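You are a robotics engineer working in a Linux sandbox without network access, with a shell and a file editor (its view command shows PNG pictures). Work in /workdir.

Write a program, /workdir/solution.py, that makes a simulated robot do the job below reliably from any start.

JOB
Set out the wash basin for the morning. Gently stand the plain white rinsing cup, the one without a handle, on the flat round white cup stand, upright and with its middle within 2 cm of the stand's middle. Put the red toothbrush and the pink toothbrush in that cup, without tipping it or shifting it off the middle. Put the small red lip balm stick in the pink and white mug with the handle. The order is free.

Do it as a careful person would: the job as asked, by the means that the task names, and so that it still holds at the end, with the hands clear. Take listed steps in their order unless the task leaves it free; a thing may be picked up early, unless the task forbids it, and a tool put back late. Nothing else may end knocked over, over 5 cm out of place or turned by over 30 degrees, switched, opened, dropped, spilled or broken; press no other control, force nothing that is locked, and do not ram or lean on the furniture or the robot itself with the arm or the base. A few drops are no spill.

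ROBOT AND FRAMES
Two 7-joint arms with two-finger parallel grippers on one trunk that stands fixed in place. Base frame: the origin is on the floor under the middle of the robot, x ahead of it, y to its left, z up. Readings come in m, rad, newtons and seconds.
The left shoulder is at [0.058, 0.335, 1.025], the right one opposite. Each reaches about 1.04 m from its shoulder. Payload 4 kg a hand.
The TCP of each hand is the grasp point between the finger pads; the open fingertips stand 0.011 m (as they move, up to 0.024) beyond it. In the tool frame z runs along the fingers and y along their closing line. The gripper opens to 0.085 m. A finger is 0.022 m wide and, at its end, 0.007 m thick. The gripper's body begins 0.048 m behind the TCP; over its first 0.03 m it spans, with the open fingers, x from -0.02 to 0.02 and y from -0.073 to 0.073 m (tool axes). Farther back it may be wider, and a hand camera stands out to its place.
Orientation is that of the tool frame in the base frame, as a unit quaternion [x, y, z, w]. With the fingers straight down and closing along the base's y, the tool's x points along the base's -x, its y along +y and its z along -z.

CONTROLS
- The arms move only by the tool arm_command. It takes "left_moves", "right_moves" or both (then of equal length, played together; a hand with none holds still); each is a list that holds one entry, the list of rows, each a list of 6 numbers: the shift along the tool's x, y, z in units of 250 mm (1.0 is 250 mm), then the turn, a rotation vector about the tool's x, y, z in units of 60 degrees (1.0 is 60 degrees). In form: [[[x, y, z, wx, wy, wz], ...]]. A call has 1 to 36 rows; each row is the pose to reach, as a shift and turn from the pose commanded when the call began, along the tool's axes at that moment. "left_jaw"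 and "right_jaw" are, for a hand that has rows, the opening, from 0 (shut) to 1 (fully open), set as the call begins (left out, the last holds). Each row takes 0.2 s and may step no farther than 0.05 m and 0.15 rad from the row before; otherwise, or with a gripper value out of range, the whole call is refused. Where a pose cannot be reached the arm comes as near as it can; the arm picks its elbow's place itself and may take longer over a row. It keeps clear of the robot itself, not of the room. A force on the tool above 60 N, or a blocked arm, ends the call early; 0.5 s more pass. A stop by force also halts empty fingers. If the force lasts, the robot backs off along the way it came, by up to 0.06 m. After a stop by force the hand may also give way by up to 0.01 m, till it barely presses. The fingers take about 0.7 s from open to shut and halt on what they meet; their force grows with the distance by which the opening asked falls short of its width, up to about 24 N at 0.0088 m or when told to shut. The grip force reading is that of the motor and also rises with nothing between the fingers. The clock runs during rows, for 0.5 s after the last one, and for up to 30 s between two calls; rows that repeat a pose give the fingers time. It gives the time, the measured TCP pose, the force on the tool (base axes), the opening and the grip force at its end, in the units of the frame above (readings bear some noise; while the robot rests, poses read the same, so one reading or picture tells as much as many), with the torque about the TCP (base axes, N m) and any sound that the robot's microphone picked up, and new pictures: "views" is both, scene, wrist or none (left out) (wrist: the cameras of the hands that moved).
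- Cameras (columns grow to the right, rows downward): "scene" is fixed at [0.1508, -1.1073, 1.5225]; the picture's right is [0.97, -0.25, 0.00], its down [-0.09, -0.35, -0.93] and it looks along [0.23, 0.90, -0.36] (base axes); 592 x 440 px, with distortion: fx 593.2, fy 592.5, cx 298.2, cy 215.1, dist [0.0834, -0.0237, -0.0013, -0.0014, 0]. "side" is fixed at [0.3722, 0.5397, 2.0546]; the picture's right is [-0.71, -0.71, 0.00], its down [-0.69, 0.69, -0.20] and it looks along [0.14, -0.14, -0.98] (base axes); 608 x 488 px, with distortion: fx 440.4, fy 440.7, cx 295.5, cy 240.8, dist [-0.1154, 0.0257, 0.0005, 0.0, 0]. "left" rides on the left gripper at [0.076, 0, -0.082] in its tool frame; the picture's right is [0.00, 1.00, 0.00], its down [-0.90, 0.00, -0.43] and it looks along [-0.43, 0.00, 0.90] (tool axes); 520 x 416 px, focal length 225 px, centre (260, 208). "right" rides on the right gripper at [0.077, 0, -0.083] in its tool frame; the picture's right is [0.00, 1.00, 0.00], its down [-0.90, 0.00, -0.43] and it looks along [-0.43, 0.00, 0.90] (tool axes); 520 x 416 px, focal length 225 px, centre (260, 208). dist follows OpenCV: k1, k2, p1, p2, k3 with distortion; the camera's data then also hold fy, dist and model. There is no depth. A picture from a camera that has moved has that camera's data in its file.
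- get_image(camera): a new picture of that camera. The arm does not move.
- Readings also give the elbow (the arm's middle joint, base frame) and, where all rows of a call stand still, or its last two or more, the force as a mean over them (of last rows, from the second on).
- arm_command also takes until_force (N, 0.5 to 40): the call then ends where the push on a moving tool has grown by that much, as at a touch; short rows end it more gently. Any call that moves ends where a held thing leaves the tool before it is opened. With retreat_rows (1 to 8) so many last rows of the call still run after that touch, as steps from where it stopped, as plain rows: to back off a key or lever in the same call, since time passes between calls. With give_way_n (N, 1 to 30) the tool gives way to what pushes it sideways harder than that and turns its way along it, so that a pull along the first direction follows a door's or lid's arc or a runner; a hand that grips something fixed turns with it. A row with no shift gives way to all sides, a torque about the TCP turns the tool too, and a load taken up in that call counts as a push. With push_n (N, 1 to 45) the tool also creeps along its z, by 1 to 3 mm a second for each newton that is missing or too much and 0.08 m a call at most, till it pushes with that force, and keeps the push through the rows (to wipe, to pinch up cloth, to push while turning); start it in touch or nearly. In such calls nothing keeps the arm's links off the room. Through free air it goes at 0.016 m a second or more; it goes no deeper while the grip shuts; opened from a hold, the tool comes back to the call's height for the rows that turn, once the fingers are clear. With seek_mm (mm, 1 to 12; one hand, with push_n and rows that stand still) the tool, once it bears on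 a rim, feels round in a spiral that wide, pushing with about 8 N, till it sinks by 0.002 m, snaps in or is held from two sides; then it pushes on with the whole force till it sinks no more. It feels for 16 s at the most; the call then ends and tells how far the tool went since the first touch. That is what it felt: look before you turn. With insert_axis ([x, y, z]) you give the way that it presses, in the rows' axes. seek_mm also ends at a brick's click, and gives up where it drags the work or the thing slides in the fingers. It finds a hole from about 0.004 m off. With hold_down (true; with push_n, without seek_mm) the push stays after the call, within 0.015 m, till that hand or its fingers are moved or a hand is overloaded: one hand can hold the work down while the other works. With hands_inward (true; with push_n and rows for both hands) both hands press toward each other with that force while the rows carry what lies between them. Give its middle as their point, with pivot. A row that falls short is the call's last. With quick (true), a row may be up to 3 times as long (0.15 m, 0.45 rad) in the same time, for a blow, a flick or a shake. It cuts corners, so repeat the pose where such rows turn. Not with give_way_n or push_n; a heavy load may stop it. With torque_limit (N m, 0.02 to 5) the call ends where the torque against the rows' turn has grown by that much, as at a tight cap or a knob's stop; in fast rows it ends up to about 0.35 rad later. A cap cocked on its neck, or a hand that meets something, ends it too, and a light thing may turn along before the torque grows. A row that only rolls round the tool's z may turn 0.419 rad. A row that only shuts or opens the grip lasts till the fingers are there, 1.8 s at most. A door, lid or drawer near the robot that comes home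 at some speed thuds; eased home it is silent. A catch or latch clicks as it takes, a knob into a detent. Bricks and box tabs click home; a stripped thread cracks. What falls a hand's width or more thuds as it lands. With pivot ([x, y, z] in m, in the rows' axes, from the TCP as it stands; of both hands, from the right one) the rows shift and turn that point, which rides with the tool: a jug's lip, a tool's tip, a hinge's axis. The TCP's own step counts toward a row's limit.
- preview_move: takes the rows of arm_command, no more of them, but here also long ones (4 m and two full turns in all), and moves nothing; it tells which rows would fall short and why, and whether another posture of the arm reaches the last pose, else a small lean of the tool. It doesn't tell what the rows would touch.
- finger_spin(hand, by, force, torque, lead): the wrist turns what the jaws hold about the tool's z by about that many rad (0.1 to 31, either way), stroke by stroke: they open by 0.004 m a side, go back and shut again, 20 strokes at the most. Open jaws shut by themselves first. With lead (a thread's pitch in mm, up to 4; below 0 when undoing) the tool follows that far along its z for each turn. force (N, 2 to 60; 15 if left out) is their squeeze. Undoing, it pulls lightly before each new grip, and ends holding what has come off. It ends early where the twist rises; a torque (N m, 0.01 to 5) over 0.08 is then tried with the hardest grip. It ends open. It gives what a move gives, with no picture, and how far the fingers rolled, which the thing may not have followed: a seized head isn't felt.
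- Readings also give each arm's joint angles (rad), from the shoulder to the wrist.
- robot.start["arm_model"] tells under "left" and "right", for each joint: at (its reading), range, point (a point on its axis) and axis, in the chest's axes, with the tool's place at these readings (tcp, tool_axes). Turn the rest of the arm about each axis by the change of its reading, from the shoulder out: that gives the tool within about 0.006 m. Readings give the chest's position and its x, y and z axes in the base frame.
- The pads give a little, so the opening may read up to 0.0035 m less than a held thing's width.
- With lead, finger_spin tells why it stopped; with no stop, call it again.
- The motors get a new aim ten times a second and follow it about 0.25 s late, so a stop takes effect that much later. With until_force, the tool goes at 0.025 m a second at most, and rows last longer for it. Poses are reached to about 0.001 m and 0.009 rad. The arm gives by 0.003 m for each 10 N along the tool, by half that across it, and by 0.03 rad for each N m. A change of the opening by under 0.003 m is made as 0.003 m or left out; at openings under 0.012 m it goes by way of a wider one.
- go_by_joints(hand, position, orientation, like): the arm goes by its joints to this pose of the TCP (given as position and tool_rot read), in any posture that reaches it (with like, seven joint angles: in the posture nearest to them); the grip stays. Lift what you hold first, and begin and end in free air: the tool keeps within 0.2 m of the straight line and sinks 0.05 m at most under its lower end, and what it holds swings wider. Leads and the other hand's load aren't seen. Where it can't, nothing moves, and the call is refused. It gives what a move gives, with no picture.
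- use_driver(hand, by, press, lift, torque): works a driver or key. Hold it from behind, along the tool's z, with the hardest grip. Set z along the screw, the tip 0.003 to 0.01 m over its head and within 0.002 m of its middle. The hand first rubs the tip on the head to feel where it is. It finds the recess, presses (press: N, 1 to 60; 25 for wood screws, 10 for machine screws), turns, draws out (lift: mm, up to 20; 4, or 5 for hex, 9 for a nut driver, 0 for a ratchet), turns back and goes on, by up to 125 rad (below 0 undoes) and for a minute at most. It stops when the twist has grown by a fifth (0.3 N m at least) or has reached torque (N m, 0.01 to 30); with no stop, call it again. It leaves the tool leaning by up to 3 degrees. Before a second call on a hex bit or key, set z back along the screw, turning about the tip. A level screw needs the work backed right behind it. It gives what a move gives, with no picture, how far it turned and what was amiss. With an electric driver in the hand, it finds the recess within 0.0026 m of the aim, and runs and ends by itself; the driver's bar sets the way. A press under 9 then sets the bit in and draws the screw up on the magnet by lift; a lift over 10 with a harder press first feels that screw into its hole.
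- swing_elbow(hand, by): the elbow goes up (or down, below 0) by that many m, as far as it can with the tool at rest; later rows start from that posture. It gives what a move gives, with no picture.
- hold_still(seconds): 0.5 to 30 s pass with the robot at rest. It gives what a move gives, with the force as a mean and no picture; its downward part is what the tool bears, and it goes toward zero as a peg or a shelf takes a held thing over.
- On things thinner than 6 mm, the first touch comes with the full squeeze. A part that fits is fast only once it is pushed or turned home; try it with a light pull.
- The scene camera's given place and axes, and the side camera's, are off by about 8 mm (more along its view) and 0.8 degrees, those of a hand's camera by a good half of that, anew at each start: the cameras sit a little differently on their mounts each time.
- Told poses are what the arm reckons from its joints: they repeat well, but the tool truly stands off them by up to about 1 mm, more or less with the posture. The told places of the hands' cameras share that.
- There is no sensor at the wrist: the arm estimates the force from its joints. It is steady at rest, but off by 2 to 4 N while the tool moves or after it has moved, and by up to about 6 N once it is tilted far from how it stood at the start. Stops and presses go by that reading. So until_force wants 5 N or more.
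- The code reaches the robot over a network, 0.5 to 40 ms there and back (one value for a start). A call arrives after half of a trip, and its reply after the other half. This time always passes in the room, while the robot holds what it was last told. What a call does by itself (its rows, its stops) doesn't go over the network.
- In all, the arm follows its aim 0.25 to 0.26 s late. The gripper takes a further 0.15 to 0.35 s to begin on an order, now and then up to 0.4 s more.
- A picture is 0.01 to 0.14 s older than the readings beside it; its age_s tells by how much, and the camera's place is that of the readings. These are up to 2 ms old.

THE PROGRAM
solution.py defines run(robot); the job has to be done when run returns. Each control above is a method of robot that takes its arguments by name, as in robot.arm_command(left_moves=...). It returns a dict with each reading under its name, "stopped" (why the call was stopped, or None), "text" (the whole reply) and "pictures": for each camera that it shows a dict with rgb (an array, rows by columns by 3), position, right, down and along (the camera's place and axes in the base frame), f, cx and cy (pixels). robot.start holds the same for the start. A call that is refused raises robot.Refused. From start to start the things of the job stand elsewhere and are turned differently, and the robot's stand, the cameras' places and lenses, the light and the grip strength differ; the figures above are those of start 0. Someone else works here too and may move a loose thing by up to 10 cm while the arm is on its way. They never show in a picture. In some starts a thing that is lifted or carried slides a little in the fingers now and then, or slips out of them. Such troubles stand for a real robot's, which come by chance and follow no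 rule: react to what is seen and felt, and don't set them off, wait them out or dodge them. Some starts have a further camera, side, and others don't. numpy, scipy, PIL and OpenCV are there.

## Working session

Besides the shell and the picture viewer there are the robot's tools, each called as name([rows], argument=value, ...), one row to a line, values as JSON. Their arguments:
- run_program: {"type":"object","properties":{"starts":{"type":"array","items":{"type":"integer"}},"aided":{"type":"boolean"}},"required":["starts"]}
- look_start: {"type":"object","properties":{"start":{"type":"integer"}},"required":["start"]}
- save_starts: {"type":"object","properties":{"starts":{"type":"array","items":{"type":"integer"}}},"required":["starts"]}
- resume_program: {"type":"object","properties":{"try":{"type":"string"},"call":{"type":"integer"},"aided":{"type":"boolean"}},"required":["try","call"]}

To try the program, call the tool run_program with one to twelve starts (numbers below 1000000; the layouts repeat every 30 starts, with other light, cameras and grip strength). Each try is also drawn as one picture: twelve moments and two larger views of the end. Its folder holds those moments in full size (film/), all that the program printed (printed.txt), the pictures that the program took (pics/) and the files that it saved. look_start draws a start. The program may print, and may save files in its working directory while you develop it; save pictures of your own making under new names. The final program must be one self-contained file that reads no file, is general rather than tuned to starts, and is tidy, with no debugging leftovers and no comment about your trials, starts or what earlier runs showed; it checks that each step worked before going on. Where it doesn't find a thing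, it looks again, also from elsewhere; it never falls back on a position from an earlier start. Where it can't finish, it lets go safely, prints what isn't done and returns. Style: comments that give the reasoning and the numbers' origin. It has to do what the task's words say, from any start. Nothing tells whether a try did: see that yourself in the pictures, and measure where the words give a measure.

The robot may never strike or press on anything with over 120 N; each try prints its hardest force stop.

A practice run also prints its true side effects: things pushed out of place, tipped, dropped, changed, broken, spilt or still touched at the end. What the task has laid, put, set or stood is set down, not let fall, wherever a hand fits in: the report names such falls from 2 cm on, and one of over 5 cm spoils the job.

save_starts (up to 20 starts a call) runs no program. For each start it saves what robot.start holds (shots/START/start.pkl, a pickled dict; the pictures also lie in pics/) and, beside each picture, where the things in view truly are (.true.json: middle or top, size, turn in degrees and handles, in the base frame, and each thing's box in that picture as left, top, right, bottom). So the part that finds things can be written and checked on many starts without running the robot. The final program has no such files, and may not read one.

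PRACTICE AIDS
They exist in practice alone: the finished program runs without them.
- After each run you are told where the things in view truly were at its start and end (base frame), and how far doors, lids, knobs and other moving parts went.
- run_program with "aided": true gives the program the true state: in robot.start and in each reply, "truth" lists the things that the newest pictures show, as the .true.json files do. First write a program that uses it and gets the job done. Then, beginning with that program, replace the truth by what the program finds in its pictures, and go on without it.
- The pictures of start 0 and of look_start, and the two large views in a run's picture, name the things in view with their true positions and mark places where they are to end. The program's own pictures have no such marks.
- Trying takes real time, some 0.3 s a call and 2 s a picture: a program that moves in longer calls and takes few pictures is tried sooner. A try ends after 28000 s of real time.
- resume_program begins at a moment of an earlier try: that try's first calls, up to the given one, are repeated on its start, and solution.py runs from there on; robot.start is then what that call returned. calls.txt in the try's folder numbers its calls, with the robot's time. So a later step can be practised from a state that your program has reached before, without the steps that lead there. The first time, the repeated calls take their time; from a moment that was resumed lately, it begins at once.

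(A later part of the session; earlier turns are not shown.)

```bash
cd /workdir; cat > tab.py <<'E'
import json,pickle,glob,os,numpy as np
for s in sorted(int(x) for x in os.listdir('shots')):
    d=pickle.load(open(f'shots/{s}/start.pkl','rb'))
    t=json.load(open(f'shots/{s}/pics/000_scene.true.json'))['things']
    print(s,list(d['pictures']),'L',d['left_position'],'R',d['right_position'],d['chest position'])
    for x in t:
        if 'heater' in x['name'] or 'towel' in x['name']: continue
        print('    ',x['name'],x['centre'],x.get('size'),x.get('yaw'),x.get('tilt'),x.get('foot_top_z'),x.get('axis',''))
E
python3 tab.py
```

```text
0 ['scene', 'right', 'left', 'side'] L [0.3532, 0.4135, 1.1737] R [0.396, -0.4277, 1.1126] [-0.0002, 0.0, 1.0249]
     rinsing cup [0.837, 0.186, 0.833] [0.074, 0.07, 0.085] 52.0 0 [0.79, 0.875] 
     cup stand [0.779, 0.102, 0.796] [0.113, 0.094, 0.012] -45.0 0 [0.79, 0.802] 
     toothbrush [0.902, 0.23, 0.885] [0.01, 0.017, 0.175] 55.0 0 [0.798, 0.973] 
     toothbrush [0.896, 0.323, 0.875] [0.01, 0.017, 0.155] -45.0 0 [0.798, 0.953] 
     lip balm stick [0.393, 0.86, 0.824] [0.017, 0.017, 0.068] -59.0 0 [0.79, 0.858] 
     gargling mug [0.366, 0.699, 0.82] [0.095, 0.07, 0.06] 92.0 0 [0.79, 0.85] 
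     mirror light switch [0.583, 0.764, 1.214] None None None None [-0.71, 0.71, 0.0]
1 ['scene', 'right', 'left', 'side'] L [0.409, 0.4468, 1.1014] R [0.5136, -0.472, 1.0652] [-0.0001, 0.0, 1.0246]
     rinsing cup [0.919, 0.134, 0.833] [0.074, 0.07, 0.085] -45.0 0 [0.79, 0.875] 
     cup stand [0.779, 0.102, 0.796] [0.113, 0.094, 0.012] -45.0 0 [0.79, 0.802] 
     toothbrush [0.902, 0.23, 0.885] [0.01, 0.017, 0.175] 55.0 0 [0.798, 0.973] 
     toothbrush [0.896, 0.323, 0.875] [0.01, 0.017, 0.155] -45.0 0 [0.798, 0.953] 
     lip balm stick [0.516, 0.846, 0.824] [0.017, 0.017, 0.068] -46.0 0 [0.79, 0.858] 
     gargling mug [0.385, 0.824, 0.82] [0.095, 0.07, 0.06] 159.0 0 [0.79, 0.85] 
     mirror light switch [0.583, 0.764, 1.214] None None None None [-0.71, 0.71, 0.0]
     bamboo tray [0.661, -0.767, 0.859] [0.2, 0.15, 0.018] -41.0 0 [0.85, 0.868] 
2 ['scene', 'right', 'left', 'side'] L [0.4015, 0.3662, 1.1475] R [0.376, -0.0064, 1.107] [-0.0001, -0.0, 1.0246]
     rinsing cup [0.99, 0.135, 0.833] [0.074, 0.07, 0.085] -45.0 0 [0.79, 0.875] 
     cup stand [0.838, 0.138, 0.796] [0.113, 0.094, 0.012] 35.0 0 [0.79, 0.802] 
     toothbrush [0.973, 0.23, 0.885] [0.01, 0.017, 0.175] 55.0 0 [0.798, 0.973] 
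     toothbrush [0.966, 0.323, 0.875] [0.01, 0.017, 0.155] -45.0 0 [0.798, 0.953] 
     lip balm stick [0.456, 0.795, 0.824] [0.017, 0.017, 0.068] 79.0 0 [0.79, 0.858] 
     gargling mug [0.359, 0.599, 0.82] [0.095, 0.07, 0.06] -143.0 0 [0.79, 0.85] 
3 ['scene', 'right', 'left', 'side'] L [0.414, 0.4709, 1.1142] R [0.5103, -0.4811, 1.0666] [0.0001, -0.0001, 1.0248]
     rinsing cup [0.908, 0.124, 0.833] [0.074, 0.07, 0.085] -132.0 0 [0.79, 0.875] 
     cup stand [0.765, 0.137, 0.796] [0.113, 0.094, 0.012] 53.0 0 [0.79, 0.802] 
     toothbrush [0.902, 0.23, 0.885] [0.01, 0.017, 0.175] 55.0 0 [0.798, 0.973] 
     toothbrush [0.896, 0.323, 0.875] [0.01, 0.017, 0.155] -45.0 0 [0.798, 0.953] 
     lip balm stick [0.452, 0.779, 0.824] [0.017, 0.017, 0.068] -105.0 0 [0.79, 0.858] 
     gargling mug [0.324, 0.632, 0.82] [0.095, 0.07, 0.06] -33.0 0 [0.79, 0.85] 
     mirror light switch [0.583, 0.764, 1.214] None None None None [-0.71, 0.71, 0.0]
     bamboo tray [0.661, -0.767, 0.859] [0.2, 0.15, 0.018] -41.0 0 [0.85, 0.868] 
     baby oil bottle [0.545, 0.868, 1.19] [0.05, 0.032, 0.121] -46.0 0 [1.13, 1.251] 
     soap bar [0.543, 0.755, 0.802] [0.075, 0.05, 0.024] -25.0 0 [0.79, 0.814] 
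4 ['scene', 'right', 'left', 'side'] L [0.4031, 0.4907, 1.1273] R [0.5134, -0.4718, 1.0965] [-0.0, 0.0, 1.0246]
     rinsing cup [0.918, 0.126, 0.833] [0.074, 0.07, 0.085] 71.0 0 [0.79, 0.875] 
     cup stand [0.779, 0.102, 0.796] [0.113, 0.094, 0.012] -45.0 0 [0.79, 0.802] 
     toothbrush [0.902, 0.23, 0.885] [0.01, 0.017, 0.175] 55.0 0 [0.798, 0.973] 
     toothbrush [0.896, 0.323, 0.875] [0.01, 0.017, 0.155] -45.0 0 [0.798, 0.953] 
     lip balm stick [0.508, 0.828, 0.824] [0.017, 0.017, 0.068] -157.0 0 [0.79, 0.858] 
     gargling mug [0.345, 0.819, 0.82] [0.095, 0.07, 0.06] -137.0 0 [0.79, 0.85] 
     mirror light switch [0.583, 0.764, 1.214] None None None None [-0.71, 0.71, 0.0]
     baby oil bottle [0.545, 0.868, 1.19] [0.05, 0.032, 0.121] -46.0 0 [1.13, 1.251] 
     bamboo tray [0.661, -0.767, 0.859] [0.2, 0.15, 0.018] -41.0 0 [0.85, 0.868] 
     baby oil flip cap [0.544, 0.868, 1.256] None None None None [-0.7, 0.72, 0.0]
     skin milk bottle [0.507, 0.913, 1.188] [0.042, 0.042, 0.116] -48.0 0 [1.13, 1.246] 
5 ['scene', 'right', 'left', 'side'] L [0.4015, 0.3663, 1.1666] R [0.376, 0.0081, 1.1081] [-0.0, 0.0001, 1.0246]
     rinsing cup [0.919, 0.134, 0.833] [0.074, 0.07, 0.085] -45.0 0 [0.79, 0.875] 
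     cup stand [0.748, 0.108, 0.796] [0.113, 0.094, 0.012] 48.0 0 [0.79, 0.802] 
     toothbrush [0.902, 0.23, 0.885] [0.01, 0.017, 0.175] 55.0 0 [0.798, 0.973] 
     toothbrush [0.896, 0.323, 0.875] [0.01, 0.017, 0.155] -45.0 0 [0.798, 0.953] 
     lip balm stick [0.427, 0.716, 0.824] [0.017, 0.017, 0.068] 173.0 0 [0.79, 0.858] 
     gargling mug [0.292, 0.591, 0.82] [0.095, 0.07, 0.06] -110.0 0 [0.79, 0.85] 
     mirror light switch [0.583, 0.764, 1.214] None None None None [-0.71, 0.71, 0.0]
6 ['scene', 'right', 'left', 'side'] L [0.3262, 0.4865, 1.1581] R [0.3735, 0.0417, 1.0668] [0.0001, -0.0, 1.0247]
     rinsing cup [0.874, 0.218, 0.833] [0.074, 0.07, 0.085] -39.0 0 [0.79, 0.875] 
     cup stand [0.779, 0.173, 0.796] [0.113, 0.094, 0.012] -45.0 0 [0.79, 0.802] 
     toothbrush [0.902, 0.301, 0.885] [0.01, 0.017, 0.175] 55.0 0 [0.798, 0.973] 
     toothbrush [0.896, 0.393, 0.875] [0.01, 0.017, 0.155] -45.0 0 [0.798, 0.953] 
     lip balm stick [0.324, 0.788, 0.824] [0.017, 0.017, 0.068] 7.0 0 [0.79, 0.858] 
     gargling mug [0.379, 0.857, 0.82] [0.095, 0.07, 0.06] -63.0 0 [0.79, 0.85] 
     mirror light switch [0.583, 0.835, 1.214] None None None None [-0.71, 0.71, 0.0]
7 ['scene', 'right', 'left', 'side'] L [0.403, 0.4969, 1.1497] R [0.5098, -0.4835, 1.0912] [0.0001, -0.0001, 1.0249]
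     rinsing cup [0.932, 0.116, 0.833] [0.074, 0.07, 0.085] -137.0 0 [0.79, 0.875] 
     cup stand [0.779, 0.102, 0.796] [0.113, 0.094, 0.012] -45.0 0 [0.79, 0.802] 
     toothbrush [0.902, 0.23, 0.885] [0.01, 0.017, 0.175] 55.0 0 [0.798, 0.973] 
     toothbrush [0.896, 0.323, 0.875] [0.01, 0.017, 0.155] -45.0 0 [0.798, 0.953] 
     lip balm stick [0.384, 0.697, 0.824] [0.017, 0.017, 0.068] -125.0 0 [0.79, 0.858] 
     gargling mug [0.302, 0.732, 0.82] [0.095, 0.07, 0.06] -69.0 0 [0.79, 0.85] 
     mirror light switch [0.583, 0.764, 1.214] None None None None [-0.71, 0.71, 0.0]
     baby oil bottle [0.545, 0.868, 1.19] [0.05, 0.032, 0.121] -46.0 0 [1.13, 1.251] 
     bamboo tray [0.661, -0.767, 0.859] [0.2, 0.15, 0.018] -41.0 0 [0.85, 0.868] 
     baby oil flip cap [0.544, 0.868, 1.256] None None None None [-0.7, 0.72, 0.0]
     skin milk bottle [0.507, 0.913, 1.188] [0.042, 0.042, 0.116] -48.0 0 [1.13, 1.246] 
8 ['scene', 'right', 'left', 'side'] L [0.4356, 0.4512, 1.1436] R [0.5124, -0.4756, 1.086] [-0.0001, -0.0001, 1.0249]
     rinsing cup [0.919, 0.134, 0.833] [0.074, 0.07, 0.085] -45.0 0 [0.79, 0.875] 
     cup stand [0.779, 0.102, 0.796] [0.113, 0.094, 0.012] -45.0 0 [0.79, 0.802] 
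     toothbrush [0.902, 0.23, 0.885] [0.01, 0.017, 0.175] 55.0 0 [0.798, 0.973] 
     toothbrush [0.896, 0.323, 0.875] [0.01, 0.017, 0.155] -45.0 0 [0.798, 0.953] 
     lip balm stick [0.47, 0.855, 0.824] [0.017, 0.017, 0.068] -63.0 0 [0.79, 0.858] 
     gargling mug [0.37, 0.73, 0.82] [0.095, 0.07, 0.06] 111.0 0 [0.79, 0.85] 
     mirror light switch [0.583, 0.764, 1.214] None None None None [-0.71, 0.71, 0.0]
     bamboo tray [0.661, -0.767, 0.859] [0.2, 0.15, 0.018] -41.0 0 [0.85, 0.868] 
9 ['scene', 'right', 'left', 'side'] L [0.3963, 0.3725, 1.1905] R [0.3771, 0.0063, 1.0944] [0.0, -0.0, 1.025]
     rinsing cup [0.926, 0.12, 0.833] [0.074, 0.07, 0.085] -166.0 0 [0.79, 0.875] 
     cup stand [0.779, 0.102, 0.796] [0.113, 0.094, 0.012] -45.0 0 [0.79, 0.802] 
     toothbrush [0.902, 0.23, 0.885] [0.01, 0.017, 0.175] 55.0 0 [0.798, 0.973] 
     toothbrush [0.896, 0.323, 0.875] [0.01, 0.017, 0.155] -45.0 0 [0.798, 0.953] 
     lip balm stick [0.358, 0.638, 0.824] [0.017, 0.017, 0.068] -101.0 0 [0.79, 0.858] 
     gargling mug [0.245, 0.688, 0.82] [0.095, 0.07, 0.06] -80.0 0 [0.79, 0.85] 
     mirror light switch [0.583, 0.764, 1.214] None None None None [-0.71, 0.71, 0.0]
10 ['scene', 'right', 'left', 'side'] L [0.4586, 0.0335, 1.175] R [0.4504, -0.4356, 1.1288] [0.0001, -0.0001, 1.025]
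     rinsing cup [0.695, -0.605, 0.833] [0.074, 0.07, 0.085] -90.0 0 [0.79, 0.875] 
     cup stand [0.603, -0.505, 0.796] [0.113, 0.094, 0.012] 179.0 0 [0.79, 0.802] 
     toothbrush [0.75, -0.526, 0.885] [0.01, 0.017, 0.175] 10.0 0 [0.798, 0.973] 
     toothbrush [0.811, -0.455, 0.875] [0.01, 0.017, 0.155] -90.0 0 [0.798, 0.953] 
     lip balm stick [0.853, 0.2, 0.824] [0.017, 0.017, 0.068] 140.0 0 [0.79, 0.858] 
     gargling mug [0.749, 0.263, 0.82] [0.095, 0.07, 0.06] 7.0 0 [0.79, 0.85] 
     toothbrush [0.813, -0.485, 0.875] [0.01, 0.017, 0.155] -30.0 0 [0.798, 0.953] 
     white toothbrush stand [0.75, -0.522, 0.812] [0.03, 0.03, 0.045] -80.0 0 [0.79, 0.835] 
     toothpaste tube [0.775, -0.568, 0.867] [0.05, 0.034, 0.155] -100.0 0 [0.79, 0.945] 
     mirror light switch [0.903, 0.078, 1.214] None None None None [0.0, 1.0, 0.0]
11 ['scene', 'right', 'left', 'side'] L [0.4592, -0.0263, 1.149] R [0.3584, -0.4089, 1.1694] [0.0001, 0.0002, 1.0246]
     rinsing cup [0.695, -0.605, 0.833] [0.074, 0.07, 0.085] -90.0 0 [0.79, 0.875] 
     cup stand [0.573, -0.528, 0.796] [0.113, 0.094, 0.012] -90.0 0 [0.79, 0.802] 
     toothbrush [0.751, -0.525, 0.885] [0.01, 0.017, 0.175] 10.0 0 [0.798, 0.973] 
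     toothbrush [0.811, -0.455, 0.875] [0.01, 0.017, 0.155] -90.0 0 [0.798, 0.953] 
     lip balm stick [0.672, 0.209, 0.824] [0.017, 0.017, 0.068] -53.0 0 [0.79, 0.858] 
     gargling mug [0.765, 0.224, 0.82] [0.095, 0.07, 0.06] -110.0 0 [0.79, 0.85] 
12 ['scene', 'right', 'left', 'side'] L [0.3894, 0.4804, 1.1216] R [0.3755, 0.0005, 1.1383] [-0.0001, 0.0, 1.025]
     rinsing cup [0.919, 0.135, 0.833] [0.074, 0.07, 0.085] -45.0 0 [0.79, 0.875] 
     cup stand [0.779, 0.102, 0.796] [0.113, 0.094, 0.012] -45.0 0 [0.79, 0.802] 
     toothbrush [0.902, 0.23, 0.885] [0.01, 0.017, 0.175] 55.0 0 [0.798, 0.973] 
     toothbrush [0.895, 0.323, 0.875] [0.01, 0.017, 0.155] -45.0 0 [0.798, 0.953] 
     lip balm stick [0.299, 0.783, 0.824] [0.017, 0.017, 0.068] 125.0 0 [0.79, 0.858] 
     gargling mug [0.291, 0.656, 0.82] [0.095, 0.07, 0.06] -120.0 0 [0.79, 0.85] 
     mirror light switch [0.583, 0.765, 1.214] None None None None [-0.71, 0.71, 0.0]
     soap bar [0.543, 0.755, 0.802] [0.075, 0.05, 0.024] -25.0 0 [0.79, 0.814] 
13 ['scene', 'right', 'left', 'side'] L [0.541, 0.047, 1.0857] R [0.432, -0.4543, 1.1512] [0.0, -0.0001, 1.0247]
     rinsing cup [0.745, -0.555, 0.833] [0.074, 0.07, 0.085] -90.0 0 [0.79, 0.875] 
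     cup stand [0.607, -0.459, 0.796] [0.113, 0.094, 0.012] 86.0 0 [0.79, 0.802] 
     toothbrush [0.801, -0.476, 0.885] [0.01, 0.017, 0.175] 10.0 0 [0.798, 0.973] 
     toothbrush [0.861, -0.405, 0.875] [0.01, 0.017, 0.155] -90.0 0 [0.798, 0.953] 
     lip balm stick [0.936, 0.217, 0.824] [0.017, 0.017, 0.068] -18.0 0 [0.79, 0.858] 
     gargling mug [0.635, 0.323, 0.82] [0.095, 0.07, 0.06] -97.0 0 [0.79, 0.85] 
     mirror light switch [0.953, 0.128, 1.214] None None None None [0.0, 1.0, 0.0]
14 ['scene', 'right', 'left', 'side'] L [0.3185, 0.4402, 1.1931] R [0.3979, -0.4191, 1.177] [0.0001, -0.0, 1.0247]
     rinsing cup [0.919, 0.205, 0.833] [0.074, 0.07, 0.085] -45.0 0 [0.79, 0.875] 
     cup stand [0.768, 0.197, 0.796] [0.113, 0.094, 0.012] 55.0 0 [0.79, 0.802] 
     toothbrush [0.902, 0.301, 0.885] [0.01, 0.017, 0.175] 55.0 0 [0.798, 0.973] 
     toothbrush [0.896, 0.393, 0.875] [0.01, 0.017, 0.155] -45.0 0 [0.798, 0.953] 
     lip balm stick [0.408, 0.91, 0.824] [0.017, 0.017, 0.068] -93.0 0 [0.79, 0.858] 
     gargling mug [0.309, 0.841, 0.82] [0.095, 0.07, 0.06] 9.0 0 [0.79, 0.85] 
15 ['scene', 'right', 'left', 'side'] L [0.4369, 0.5746, 1.0662] R [0.3748, 0.0123, 1.1229] [0.0001, -0.0001, 1.025]
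     rinsing cup [0.881, 0.138, 0.833] [0.074, 0.07, 0.085] -42.0 0 [0.79, 0.875] 
     cup stand [0.779, 0.102, 0.796] [0.113, 0.094, 0.012] -45.0 0 [0.79, 0.802] 
     toothbrush [0.902, 0.23, 0.885] [0.01, 0.017, 0.175] 55.0 0 [0.798, 0.973] 
     toothbrush [0.895, 0.323, 0.875] [0.01, 0.017, 0.155] -45.0 0 [0.798, 0.953] 
     lip balm stick [0.401, 0.9, 0.824] [0.017, 0.017, 0.068] -97.0 0 [0.79, 0.858] 
     gargling mug [0.328, 0.686, 0.82] [0.095, 0.07, 0.06] -16.0 0 [0.79, 0.85] 
     mirror light switch [0.583, 0.765, 1.214] None None None None [-0.71, 0.71, 0.0]
     soap bar [0.543, 0.755, 0.802] [0.075, 0.05, 0.024] -25.0 0 [0.79, 0.814] 
     drain knob [0.768, 0.628, 0.878] None None None None [0.0, 0.0, 1.0]
     face lotion bottle [0.471, 0.952, 1.195] [0.045, 0.045, 0.131] -46.0 0 [1.13, 1.261] 
     face lotion flip cap [0.47, 0.952, 1.266] None None None None [-0.7, 0.72, 0.0]
     face lotion bottle [0.51, 0.995, 1.195] [0.045, 0.045, 0.131] -41.0 0 [1.13, 1.261] 
16 ['scene', 'right', 'left', 'side'] L [0.3727, 0.3958, 1.1536] R [0.3925, -0.4383, 1.1202] [0.0002, -0.0001, 1.0247]
     rinsing cup [0.919, 0.134, 0.833] [0.074, 0.07, 0.085] -45.0 0 [0.79, 0.875] 
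     cup stand [0.774, 0.099, 0.796] [0.113, 0.094, 0.012] 138.0 0 [0.79, 0.802] 
     toothbrush [0.902, 0.23, 0.885] [0.01, 0.017, 0.175] 55.0 0 [0.798, 0.973] 
     toothbrush [0.896, 0.323, 0.875] [0.01, 0.017, 0.155] -45.0 0 [0.798, 0.953] 
     lip balm stick [0.442, 0.771, 0.824] [0.017, 0.017, 0.068] -51.0 0 [0.79, 0.858] 
     gargling mug [0.27, 0.712, 0.82] [0.095, 0.07, 0.06] 64.0 0 [0.79, 0.85] 
     mirror light switch [0.583, 0.764, 1.214] None None None None [-0.71, 0.71, 0.0]
17 ['scene', 'right', 'left', 'side'] L [0.3883, 0.4924, 1.1584] R [0.394, -0.4368, 1.1041] [-0.0, -0.0001, 1.0248]
     rinsing cup [0.919, 0.134, 0.833] [0.074, 0.07, 0.085] -45.0 0 [0.79, 0.875] 
     cup stand [0.771, 0.118, 0.796] [0.113, 0.094, 0.012] -24.0 0 [0.79, 0.802] 
     toothbrush [0.902, 0.23, 0.885] [0.01, 0.017, 0.175] 55.0 0 [0.798, 0.973] 
     toothbrush [0.896, 0.323, 0.875] [0.01, 0.017, 0.155] -45.0 0 [0.798, 0.953] 
     lip balm stick [0.445, 0.779, 0.824] [0.017, 0.017, 0.068] -170.0 0 [0.79, 0.858] 
     gargling mug [0.326, 0.743, 0.82] [0.095, 0.07, 0.06] -81.0 0 [0.79, 0.85] 
     mirror light switch [0.583, 0.764, 1.214] None None None None [-0.71, 0.71, 0.0]
18 ['scene', 'right', 'left', 'side'] L [0.3938, 0.4887, 1.1472] R [0.5079, -0.4895, 1.0654] [0.0001, -0.0001, 1.0249]
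     rinsing cup [0.99, 0.134, 0.833] [0.074, 0.07, 0.085] -45.0 0 [0.79, 0.875] 
     cup stand [0.85, 0.102, 0.796] [0.113, 0.094, 0.012] -45.0 0 [0.79, 0.802] 
     toothbrush [0.973, 0.23, 0.885] [0.01, 0.017, 0.175] 55.0 0 [0.798, 0.973] 
     toothbrush [0.966, 0.323, 0.875] [0.01, 0.017, 0.155] -45.0 0 [0.798, 0.953] 
     lip balm stick [0.371, 0.824, 0.824] [0.017, 0.017, 0.068] 144.0 0 [0.79, 0.858] 
     gargling mug [0.437, 0.698, 0.82] [0.095, 0.07, 0.06] -162.0 0 [0.79, 0.85] 
     mirror light switch [0.654, 0.764, 1.214] None None None None [-0.71, 0.71, 0.0]
     bamboo tray [0.732, -0.767, 0.859] [0.2, 0.15, 0.018] -41.0 0 [0.85, 0.868] 
19 ['scene', 'right', 'left', 'side'] L [0.3303, 0.4314, 1.1954] R [0.3761, 0.0188, 1.066] [-0.0001, 0.0001, 1.0248]
     rinsing cup [0.919, 0.205, 0.833] [0.074, 0.07, 0.085] -45.0 0 [0.79, 0.875] 
     cup stand [0.766, 0.195, 0.796] [0.113, 0.094, 0.012] 32.0 0 [0.79, 0.802] 
     toothbrush [0.902, 0.301, 0.885] [0.01, 0.017, 0.175] 55.0 0 [0.798, 0.973] 
     toothbrush [0.896, 0.393, 0.875] [0.01, 0.017, 0.155] -45.0 0 [0.798, 0.953] 
     lip balm stick [0.449, 0.897, 0.824] [0.017, 0.017, 0.068] 113.0 0 [0.79, 0.858] 
     gargling mug [0.305, 0.73, 0.82] [0.095, 0.07, 0.06] 17.0 0 [0.79, 0.85] 
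20 ['scene', 'right', 'left', 'side'] L [0.3685, 0.0758, 1.1684] R [0.2438, -0.6228, 1.0975] [-0.0001, 0.0, 1.0247]
     rinsing cup [0.795, -0.505, 0.833] [0.074, 0.07, 0.085] -90.0 0 [0.79, 0.875] 
     cup stand [0.671, -0.414, 0.796] [0.113, 0.094, 0.012] 159.0 0 [0.79, 0.802] 
     toothbrush [0.851, -0.426, 0.885] [0.01, 0.017, 0.175] 10.0 0 [0.798, 0.973] 
     toothbrush [0.911, -0.355, 0.875] [0.01, 0.017, 0.155] -90.0 0 [0.798, 0.953] 
     lip balm stick [0.871, 0.42, 0.824] [0.017, 0.017, 0.068] -3.0 0 [0.79, 0.858] 
     gargling mug [0.988, 0.311, 0.82] [0.095, 0.07, 0.06] -176.0 0 [0.79, 0.85] 
21 ['scene', 'right', 'left', 'side'] L [0.4205, 0.4117, 1.1343] R [0.515, -0.4677, 1.0962] [-0.0001, -0.0, 1.0248]
     rinsing cup [0.915, 0.18, 0.833] [0.074, 0.07, 0.085] -49.0 0 [0.79, 0.875] 
     cup stand [0.814, 0.138, 0.796] [0.113, 0.094, 0.012] -45.0 0 [0.79, 0.802] 
     toothbrush [0.938, 0.265, 0.885] [0.01, 0.017, 0.175] 55.0 0 [0.798, 0.973] 
     toothbrush [0.931, 0.358, 0.875] [0.01, 0.017, 0.155] -45.0 0 [0.798, 0.953] 
     lip balm stick [0.441, 0.715, 0.824] [0.017, 0.017, 0.068] -120.0 0 [0.79, 0.858] 
     gargling mug [0.301, 0.784, 0.82] [0.095, 0.07, 0.06] -152.0 0 [0.79, 0.85] 
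     bamboo tray [0.697, -0.732, 0.859] [0.2, 0.15, 0.018] -41.0 0 [0.85, 0.868] 
     mirror light switch [0.619, 0.8, 1.214] None None None None [-0.71, 0.71, 0.0]
22 ['scene', 'right', 'left', 'side'] L [0.4188, 0.4669, 1.1059] R [0.3764, 0.0038, 1.0664] [-0.0001, -0.0001, 1.0248]
     rinsing cup [0.919, 0.184, 0.833] [0.074, 0.07, 0.085] -130.0 0 [0.79, 0.875] 
     cup stand [0.814, 0.138, 0.796] [0.113, 0.094, 0.012] -45.0 0 [0.79, 0.802] 
     toothbrush [0.938, 0.265, 0.885] [0.01, 0.017, 0.175] 55.0 0 [0.798, 0.973] 
     toothbrush [0.931, 0.358, 0.875] [0.01, 0.017, 0.155] -45.0 0 [0.798, 0.953] 
     lip balm stick [0.467, 0.81, 0.824] [0.017, 0.017, 0.068] 53.0 0 [0.79, 0.858] 
     gargling mug [0.397, 0.856, 0.82] [0.095, 0.07, 0.06] -52.0 0 [0.79, 0.85] 
     mirror light switch [0.619, 0.8, 1.214] None None None None [-0.71, 0.71, 0.0]
23 ['scene', 'right', 'left', 'side'] L [0.3982, 0.4842, 1.1521] R [0.3765, 0.0026, 1.0652] [0.0001, -0.0, 1.0248]
     rinsing cup [0.919, 0.134, 0.833] [0.074, 0.07, 0.085] -45.0 0 [0.79, 0.875] 
     cup stand [0.804, 0.166, 0.796] [0.113, 0.094, 0.012] 52.0 0 [0.79, 0.802] 
     toothbrush [0.902, 0.23, 0.885] [0.01, 0.017, 0.175] 55.0 0 [0.798, 0.973] 
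     toothbrush [0.896, 0.323, 0.875] [0.01, 0.017, 0.155] -45.0 0 [0.798, 0.953] 
     lip balm stick [0.305, 0.782, 0.824] [0.017, 0.017, 0.068] 21.0 0 [0.79, 0.858] 
     gargling mug [0.274, 0.709, 0.82] [0.095, 0.07, 0.06] -33.0 0 [0.79, 0.85] 
     mirror light switch [0.583, 0.764, 1.214] None None None None [-0.71, 0.71, 0.0]
24 ['scene', 'right', 'left', 'side'] L [0.3846, 0.3841, 1.1753] R [0.3868, -0.455, 1.1429] [0.0001, 0.0, 1.0248]
     rinsing cup [0.964, 0.076, 0.833] [0.074, 0.07, 0.085] -153.0 0 [0.79, 0.875] 
     cup stand [0.831, 0.107, 0.796] [0.113, 0.094, 0.012] -137.0 0 [0.79, 0.802] 
     toothbrush [0.938, 0.195, 0.885] [0.01, 0.017, 0.175] 55.0 0 [0.798, 0.973] 
     toothbrush [0.931, 0.287, 0.875] [0.01, 0.017, 0.155] -45.0 0 [0.798, 0.953] 
     lip balm stick [0.307, 0.706, 0.824] [0.017, 0.017, 0.068] 118.0 0 [0.79, 0.858] 
     gargling mug [0.413, 0.763, 0.82] [0.095, 0.07, 0.06] 142.0 0 [0.79, 0.85] 
     mirror light switch [0.619, 0.729, 1.214] None None None None [-0.71, 0.71, 0.0]
25 ['scene', 'right', 'left', 'side'] L [0.42, 0.4358, 1.1451] R [0.3762, -0.0071, 1.0653] [0.0001, 0.0002, 1.0247]
     rinsing cup [0.919, 0.135, 0.833] [0.074, 0.07, 0.085] -45.0 0 [0.79, 0.875] 
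     cup stand [0.765, 0.122, 0.796] [0.113, 0.094, 0.012] -148.0 0 [0.79, 0.802] 
     toothbrush [0.902, 0.23, 0.885] [0.01, 0.017, 0.175] 55.0 0 [0.798, 0.973] 
     toothbrush [0.895, 0.323, 0.875] [0.01, 0.017, 0.155] -45.0 0 [0.798, 0.953] 
     lip balm stick [0.479, 0.854, 0.824] [0.017, 0.017, 0.068] 172.0 0 [0.79, 0.858] 
     gargling mug [0.282, 0.569, 0.82] [0.095, 0.07, 0.06] -16.0 0 [0.79, 0.85] 
     mirror light switch [0.583, 0.765, 1.214] None None None None [-0.71, 0.71, 0.0]
26 ['scene', 'right', 'left', 'side'] L [0.3834, 0.385, 1.1793] R [0.3758, 0.0039, 1.0664] [0.0001, -0.0, 1.0249]
     rinsing cup [0.913, 0.11, 0.833] [0.074, 0.07, 0.085] 43.0 0 [0.79, 0.875] 
     cup stand [0.779, 0.102, 0.796] [0.113, 0.094, 0.012] -45.0 0 [0.79, 0.802] 
     toothbrush [0.902, 0.23, 0.885] [0.01, 0.017, 0.175] 55.0 0 [0.798, 0.973] 
     toothbrush [0.896, 0.323, 0.875] [0.01, 0.017, 0.155] -45.0 0 [0.798, 0.953] 
     lip balm stick [0.639, 0.714, 0.824] [0.017, 0.017, 0.068] 20.0 0 [0.79, 0.858] 
     gargling mug [0.329, 0.689, 0.82] [0.095, 0.07, 0.06] -77.0 0 [0.79, 0.85] 
     mirror light switch [0.583, 0.764, 1.214] None None None None [-0.71, 0.71, 0.0]
27 ['scene', 'right', 'left', 'side'] L [0.3734, 0.3953, 1.1749] R [0.5126, -0.4765, 1.0656] [0.0001, 0.0001, 1.0249]
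     rinsing cup [0.919, 0.134, 0.833] [0.074, 0.07, 0.085] -45.0 0 [0.79, 0.875] 
     cup stand [0.774, 0.112, 0.796] [0.113, 0.094, 0.012] 35.0 0 [0.79, 0.802] 
     toothbrush [0.902, 0.23, 0.885] [0.01, 0.017, 0.175] 55.0 0 [0.798, 0.973] 
     toothbrush [0.896, 0.323, 0.875] [0.01, 0.017, 0.155] -45.0 0 [0.798, 0.953] 
     lip balm stick [0.44, 0.704, 0.824] [0.017, 0.017, 0.068] -7.0 0 [0.79, 0.858] 
     gargling mug [0.267, 0.762, 0.82] [0.095, 0.07, 0.06] -125.0 0 [0.79, 0.85] 
     bamboo tray [0.661, -0.767, 0.859] [0.2, 0.15, 0.018] -41.0 0 [0.85, 0.868] 
     mirror light switch [0.583, 0.764, 1.214] None None None None [-0.71, 0.71, 0.0]
28 ['scene', 'right', 'left', 'side'] L [0.3789, 0.3892, 1.1895] R [0.376, 0.0154, 1.0662] [0.0001, -0.0001, 1.0248]
     rinsing cup [0.948, 0.153, 0.833] [0.074, 0.07, 0.085] -53.0 0 [0.79, 0.875] 
     cup stand [0.85, 0.102, 0.796] [0.113, 0.094, 0.012] -45.0 0 [0.79, 0.802] 
     toothbrush [0.973, 0.23, 0.885] [0.01, 0.017, 0.175] 55.0 0 [0.798, 0.973] 
     toothbrush [0.966, 0.323, 0.875] [0.01, 0.017, 0.155] -45.0 0 [0.798, 0.953] 
     lip balm stick [0.427, 0.775, 0.824] [0.017, 0.017, 0.068] -146.0 0 [0.79, 0.858] 
     gargling mug [0.388, 0.631, 0.82] [0.095, 0.07, 0.06] -75.0 0 [0.79, 0.85] 
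29 ['scene', 'right', 'left', 'side'] L [0.411, 0.4731, 1.1367] R [0.3758, 0.0183, 1.0974] [-0.0, -0.0, 1.0247]
     rinsing cup [0.919, 0.205, 0.833] [0.074, 0.07, 0.085] -45.0 0 [0.79, 0.875] 
     cup stand [0.779, 0.173, 0.796] [0.113, 0.094, 0.012] -45.0 0 [0.79, 0.802] 
     toothbrush [0.902, 0.301, 0.885] [0.01, 0.017, 0.175] 55.0 0 [0.798, 0.973] 
     toothbrush [0.896, 0.393, 0.875] [0.01, 0.017, 0.155] -45.0 0 [0.798, 0.953] 
     lip balm stick [0.465, 0.848, 0.824] [0.017, 0.017, 0.068] 1.0 0 [0.79, 0.858] 
     gargling mug [0.258, 0.788, 0.82] [0.095, 0.07, 0.06] 106.0 0 [0.79, 0.85] 
     mirror light switch [0.583, 0.835, 1.214] None None None None [-0.71, 0.71, 0.0]
30 ['scene', 'right', 'left', 'side'] L [0.3511, 0.5106, 1.1301] R [0.3959, -0.428, 1.1529] [0.0001, 0.0, 1.0248]
     rinsing cup [0.837, 0.186, 0.833] [0.074, 0.07, 0.085] 52.0 0 [0.79, 0.875] 
     cup stand [0.779, 0.102, 0.796] [0.113, 0.094, 0.012] -45.0 0 [0.79, 0.802] 
     toothbrush [0.902, 0.23, 0.885] [0.01, 0.017, 0.175] 55.0 0 [0.798, 0.973] 
     toothbrush [0.896, 0.323, 0.875] [0.01, 0.017, 0.155] -45.0 0 [0.798, 0.953] 
     lip balm stick [0.393, 0.86, 0.824] [0.017, 0.017, 0.068] -59.0 0 [0.79, 0.858] 
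     gargling mug [0.366, 0.699, 0.82] [0.095, 0.07, 0.06] 92.0 0 [0.79, 0.85] 
     mirror light switch [0.583, 0.764, 1.214] None None None None [-0.71, 0.71, 0.0]
31 ['scene', 'right', 'left', 'side'] L [0.4335, 0.5276, 1.1027] R [0.3937, -0.4349, 1.1082] [-0.0001, -0.0001, 1.0248]
     rinsing cup [0.919, 0.134, 0.833] [0.074, 0.07, 0.085] -45.0 0 [0.79, 0.875] 
     cup stand [0.779, 0.102, 0.796] [0.113, 0.094, 0.012] -45.0 0 [0.79, 0.802] 
     toothbrush [0.902, 0.23, 0.885] [0.01, 0.017, 0.175] 55.0 0 [0.798, 0.973] 
     toothbrush [0.896, 0.323, 0.875] [0.01, 0.017, 0.155] -45.0 0 [0.798, 0.953] 
     lip balm stick [0.516, 0.846, 0.824] [0.017, 0.017, 0.068] -46.0 0 [0.79, 0.858] 
     gargling mug [0.385, 0.824, 0.82] [0.095, 0.07, 0.06] 159.0 0 [0.79, 0.85] 
     mirror light switch [0.583, 0.764, 1.214] None None None None [-0.71, 0.71, 0.0]
     soap bar [0.543, 0.755, 0.802] [0.075, 0.05, 0.024] -25.0 0 [0.79, 0.814] 
     drain knob [0.769, 0.627, 0.878] None None None None [0.0, 0.0, 1.0]
60 ['scene', 'right', 'left', 'side'] L [0.3191, 0.4402, 1.1838] R [0.3747, 0.0329, 1.0666] [0.0, 0.0001, 1.0248]
     rinsing cup [0.836, 0.186, 0.833] [0.074, 0.07, 0.085] 52.0 0 [0.79, 0.875] 
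     cup stand [0.779, 0.102, 0.796] [0.113, 0.094, 0.012] -45.0 0 [0.79, 0.802] 
     toothbrush [0.902, 0.23, 0.885] [0.01, 0.017, 0.175] 55.0 0 [0.798, 0.973] 
     toothbrush [0.895, 0.323, 0.875] [0.01, 0.017, 0.155] -45.0 0 [0.798, 0.953] 
     lip balm stick [0.393, 0.86, 0.824] [0.017, 0.017, 0.068] -59.0 0 [0.79, 0.858] 
     gargling mug [0.366, 0.699, 0.82] [0.095, 0.07, 0.06] 92.0 0 [0.79, 0.85] 
     mirror light switch [0.583, 0.765, 1.214] None None None None [-0.71, 0.71, 0.0]
```

```bash
cd /workdir; mkdir -p v; cat > mont.py <<'E'
import sys,pickle,numpy as np,cv2
cam=sys.argv[1]; out=sys.argv[2]; ss=sys.argv[3:]
ims=[]
for s in ss:
    d=pickle.load(open(f'shots/{s}/start.pkl','rb'))
    im=d['pictures'][cam]['rgb'][:,:,::-1].copy()
    c=np.zeros((500,640,3),np.uint8); h,w=im.shape[:2]; c[:min(h,500),:min(w,640)]=im[:500,:640]
    cv2.putText(c,f'{s} {w}x{h}',(5,20),0,0.7,(0,255,255),2)
    ims.append(c)
while len(ims)%3: ims.append(ims[0]*0)
cv2.imwrite(out,np.vstack([np.hstack(ims[i:i+3]) for i in range(0,len(ims),3)]))
E
python3 mont.py scene v/a.png 0 1 2 3 4 5 10 11 13; python3 mont.py side v/b.png 0 1 2 3 4 5 10 11 13;  python3 mont.py left v/c.png 0 1 2 3 4 5 10 11 13
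```

```text
(no output)
```

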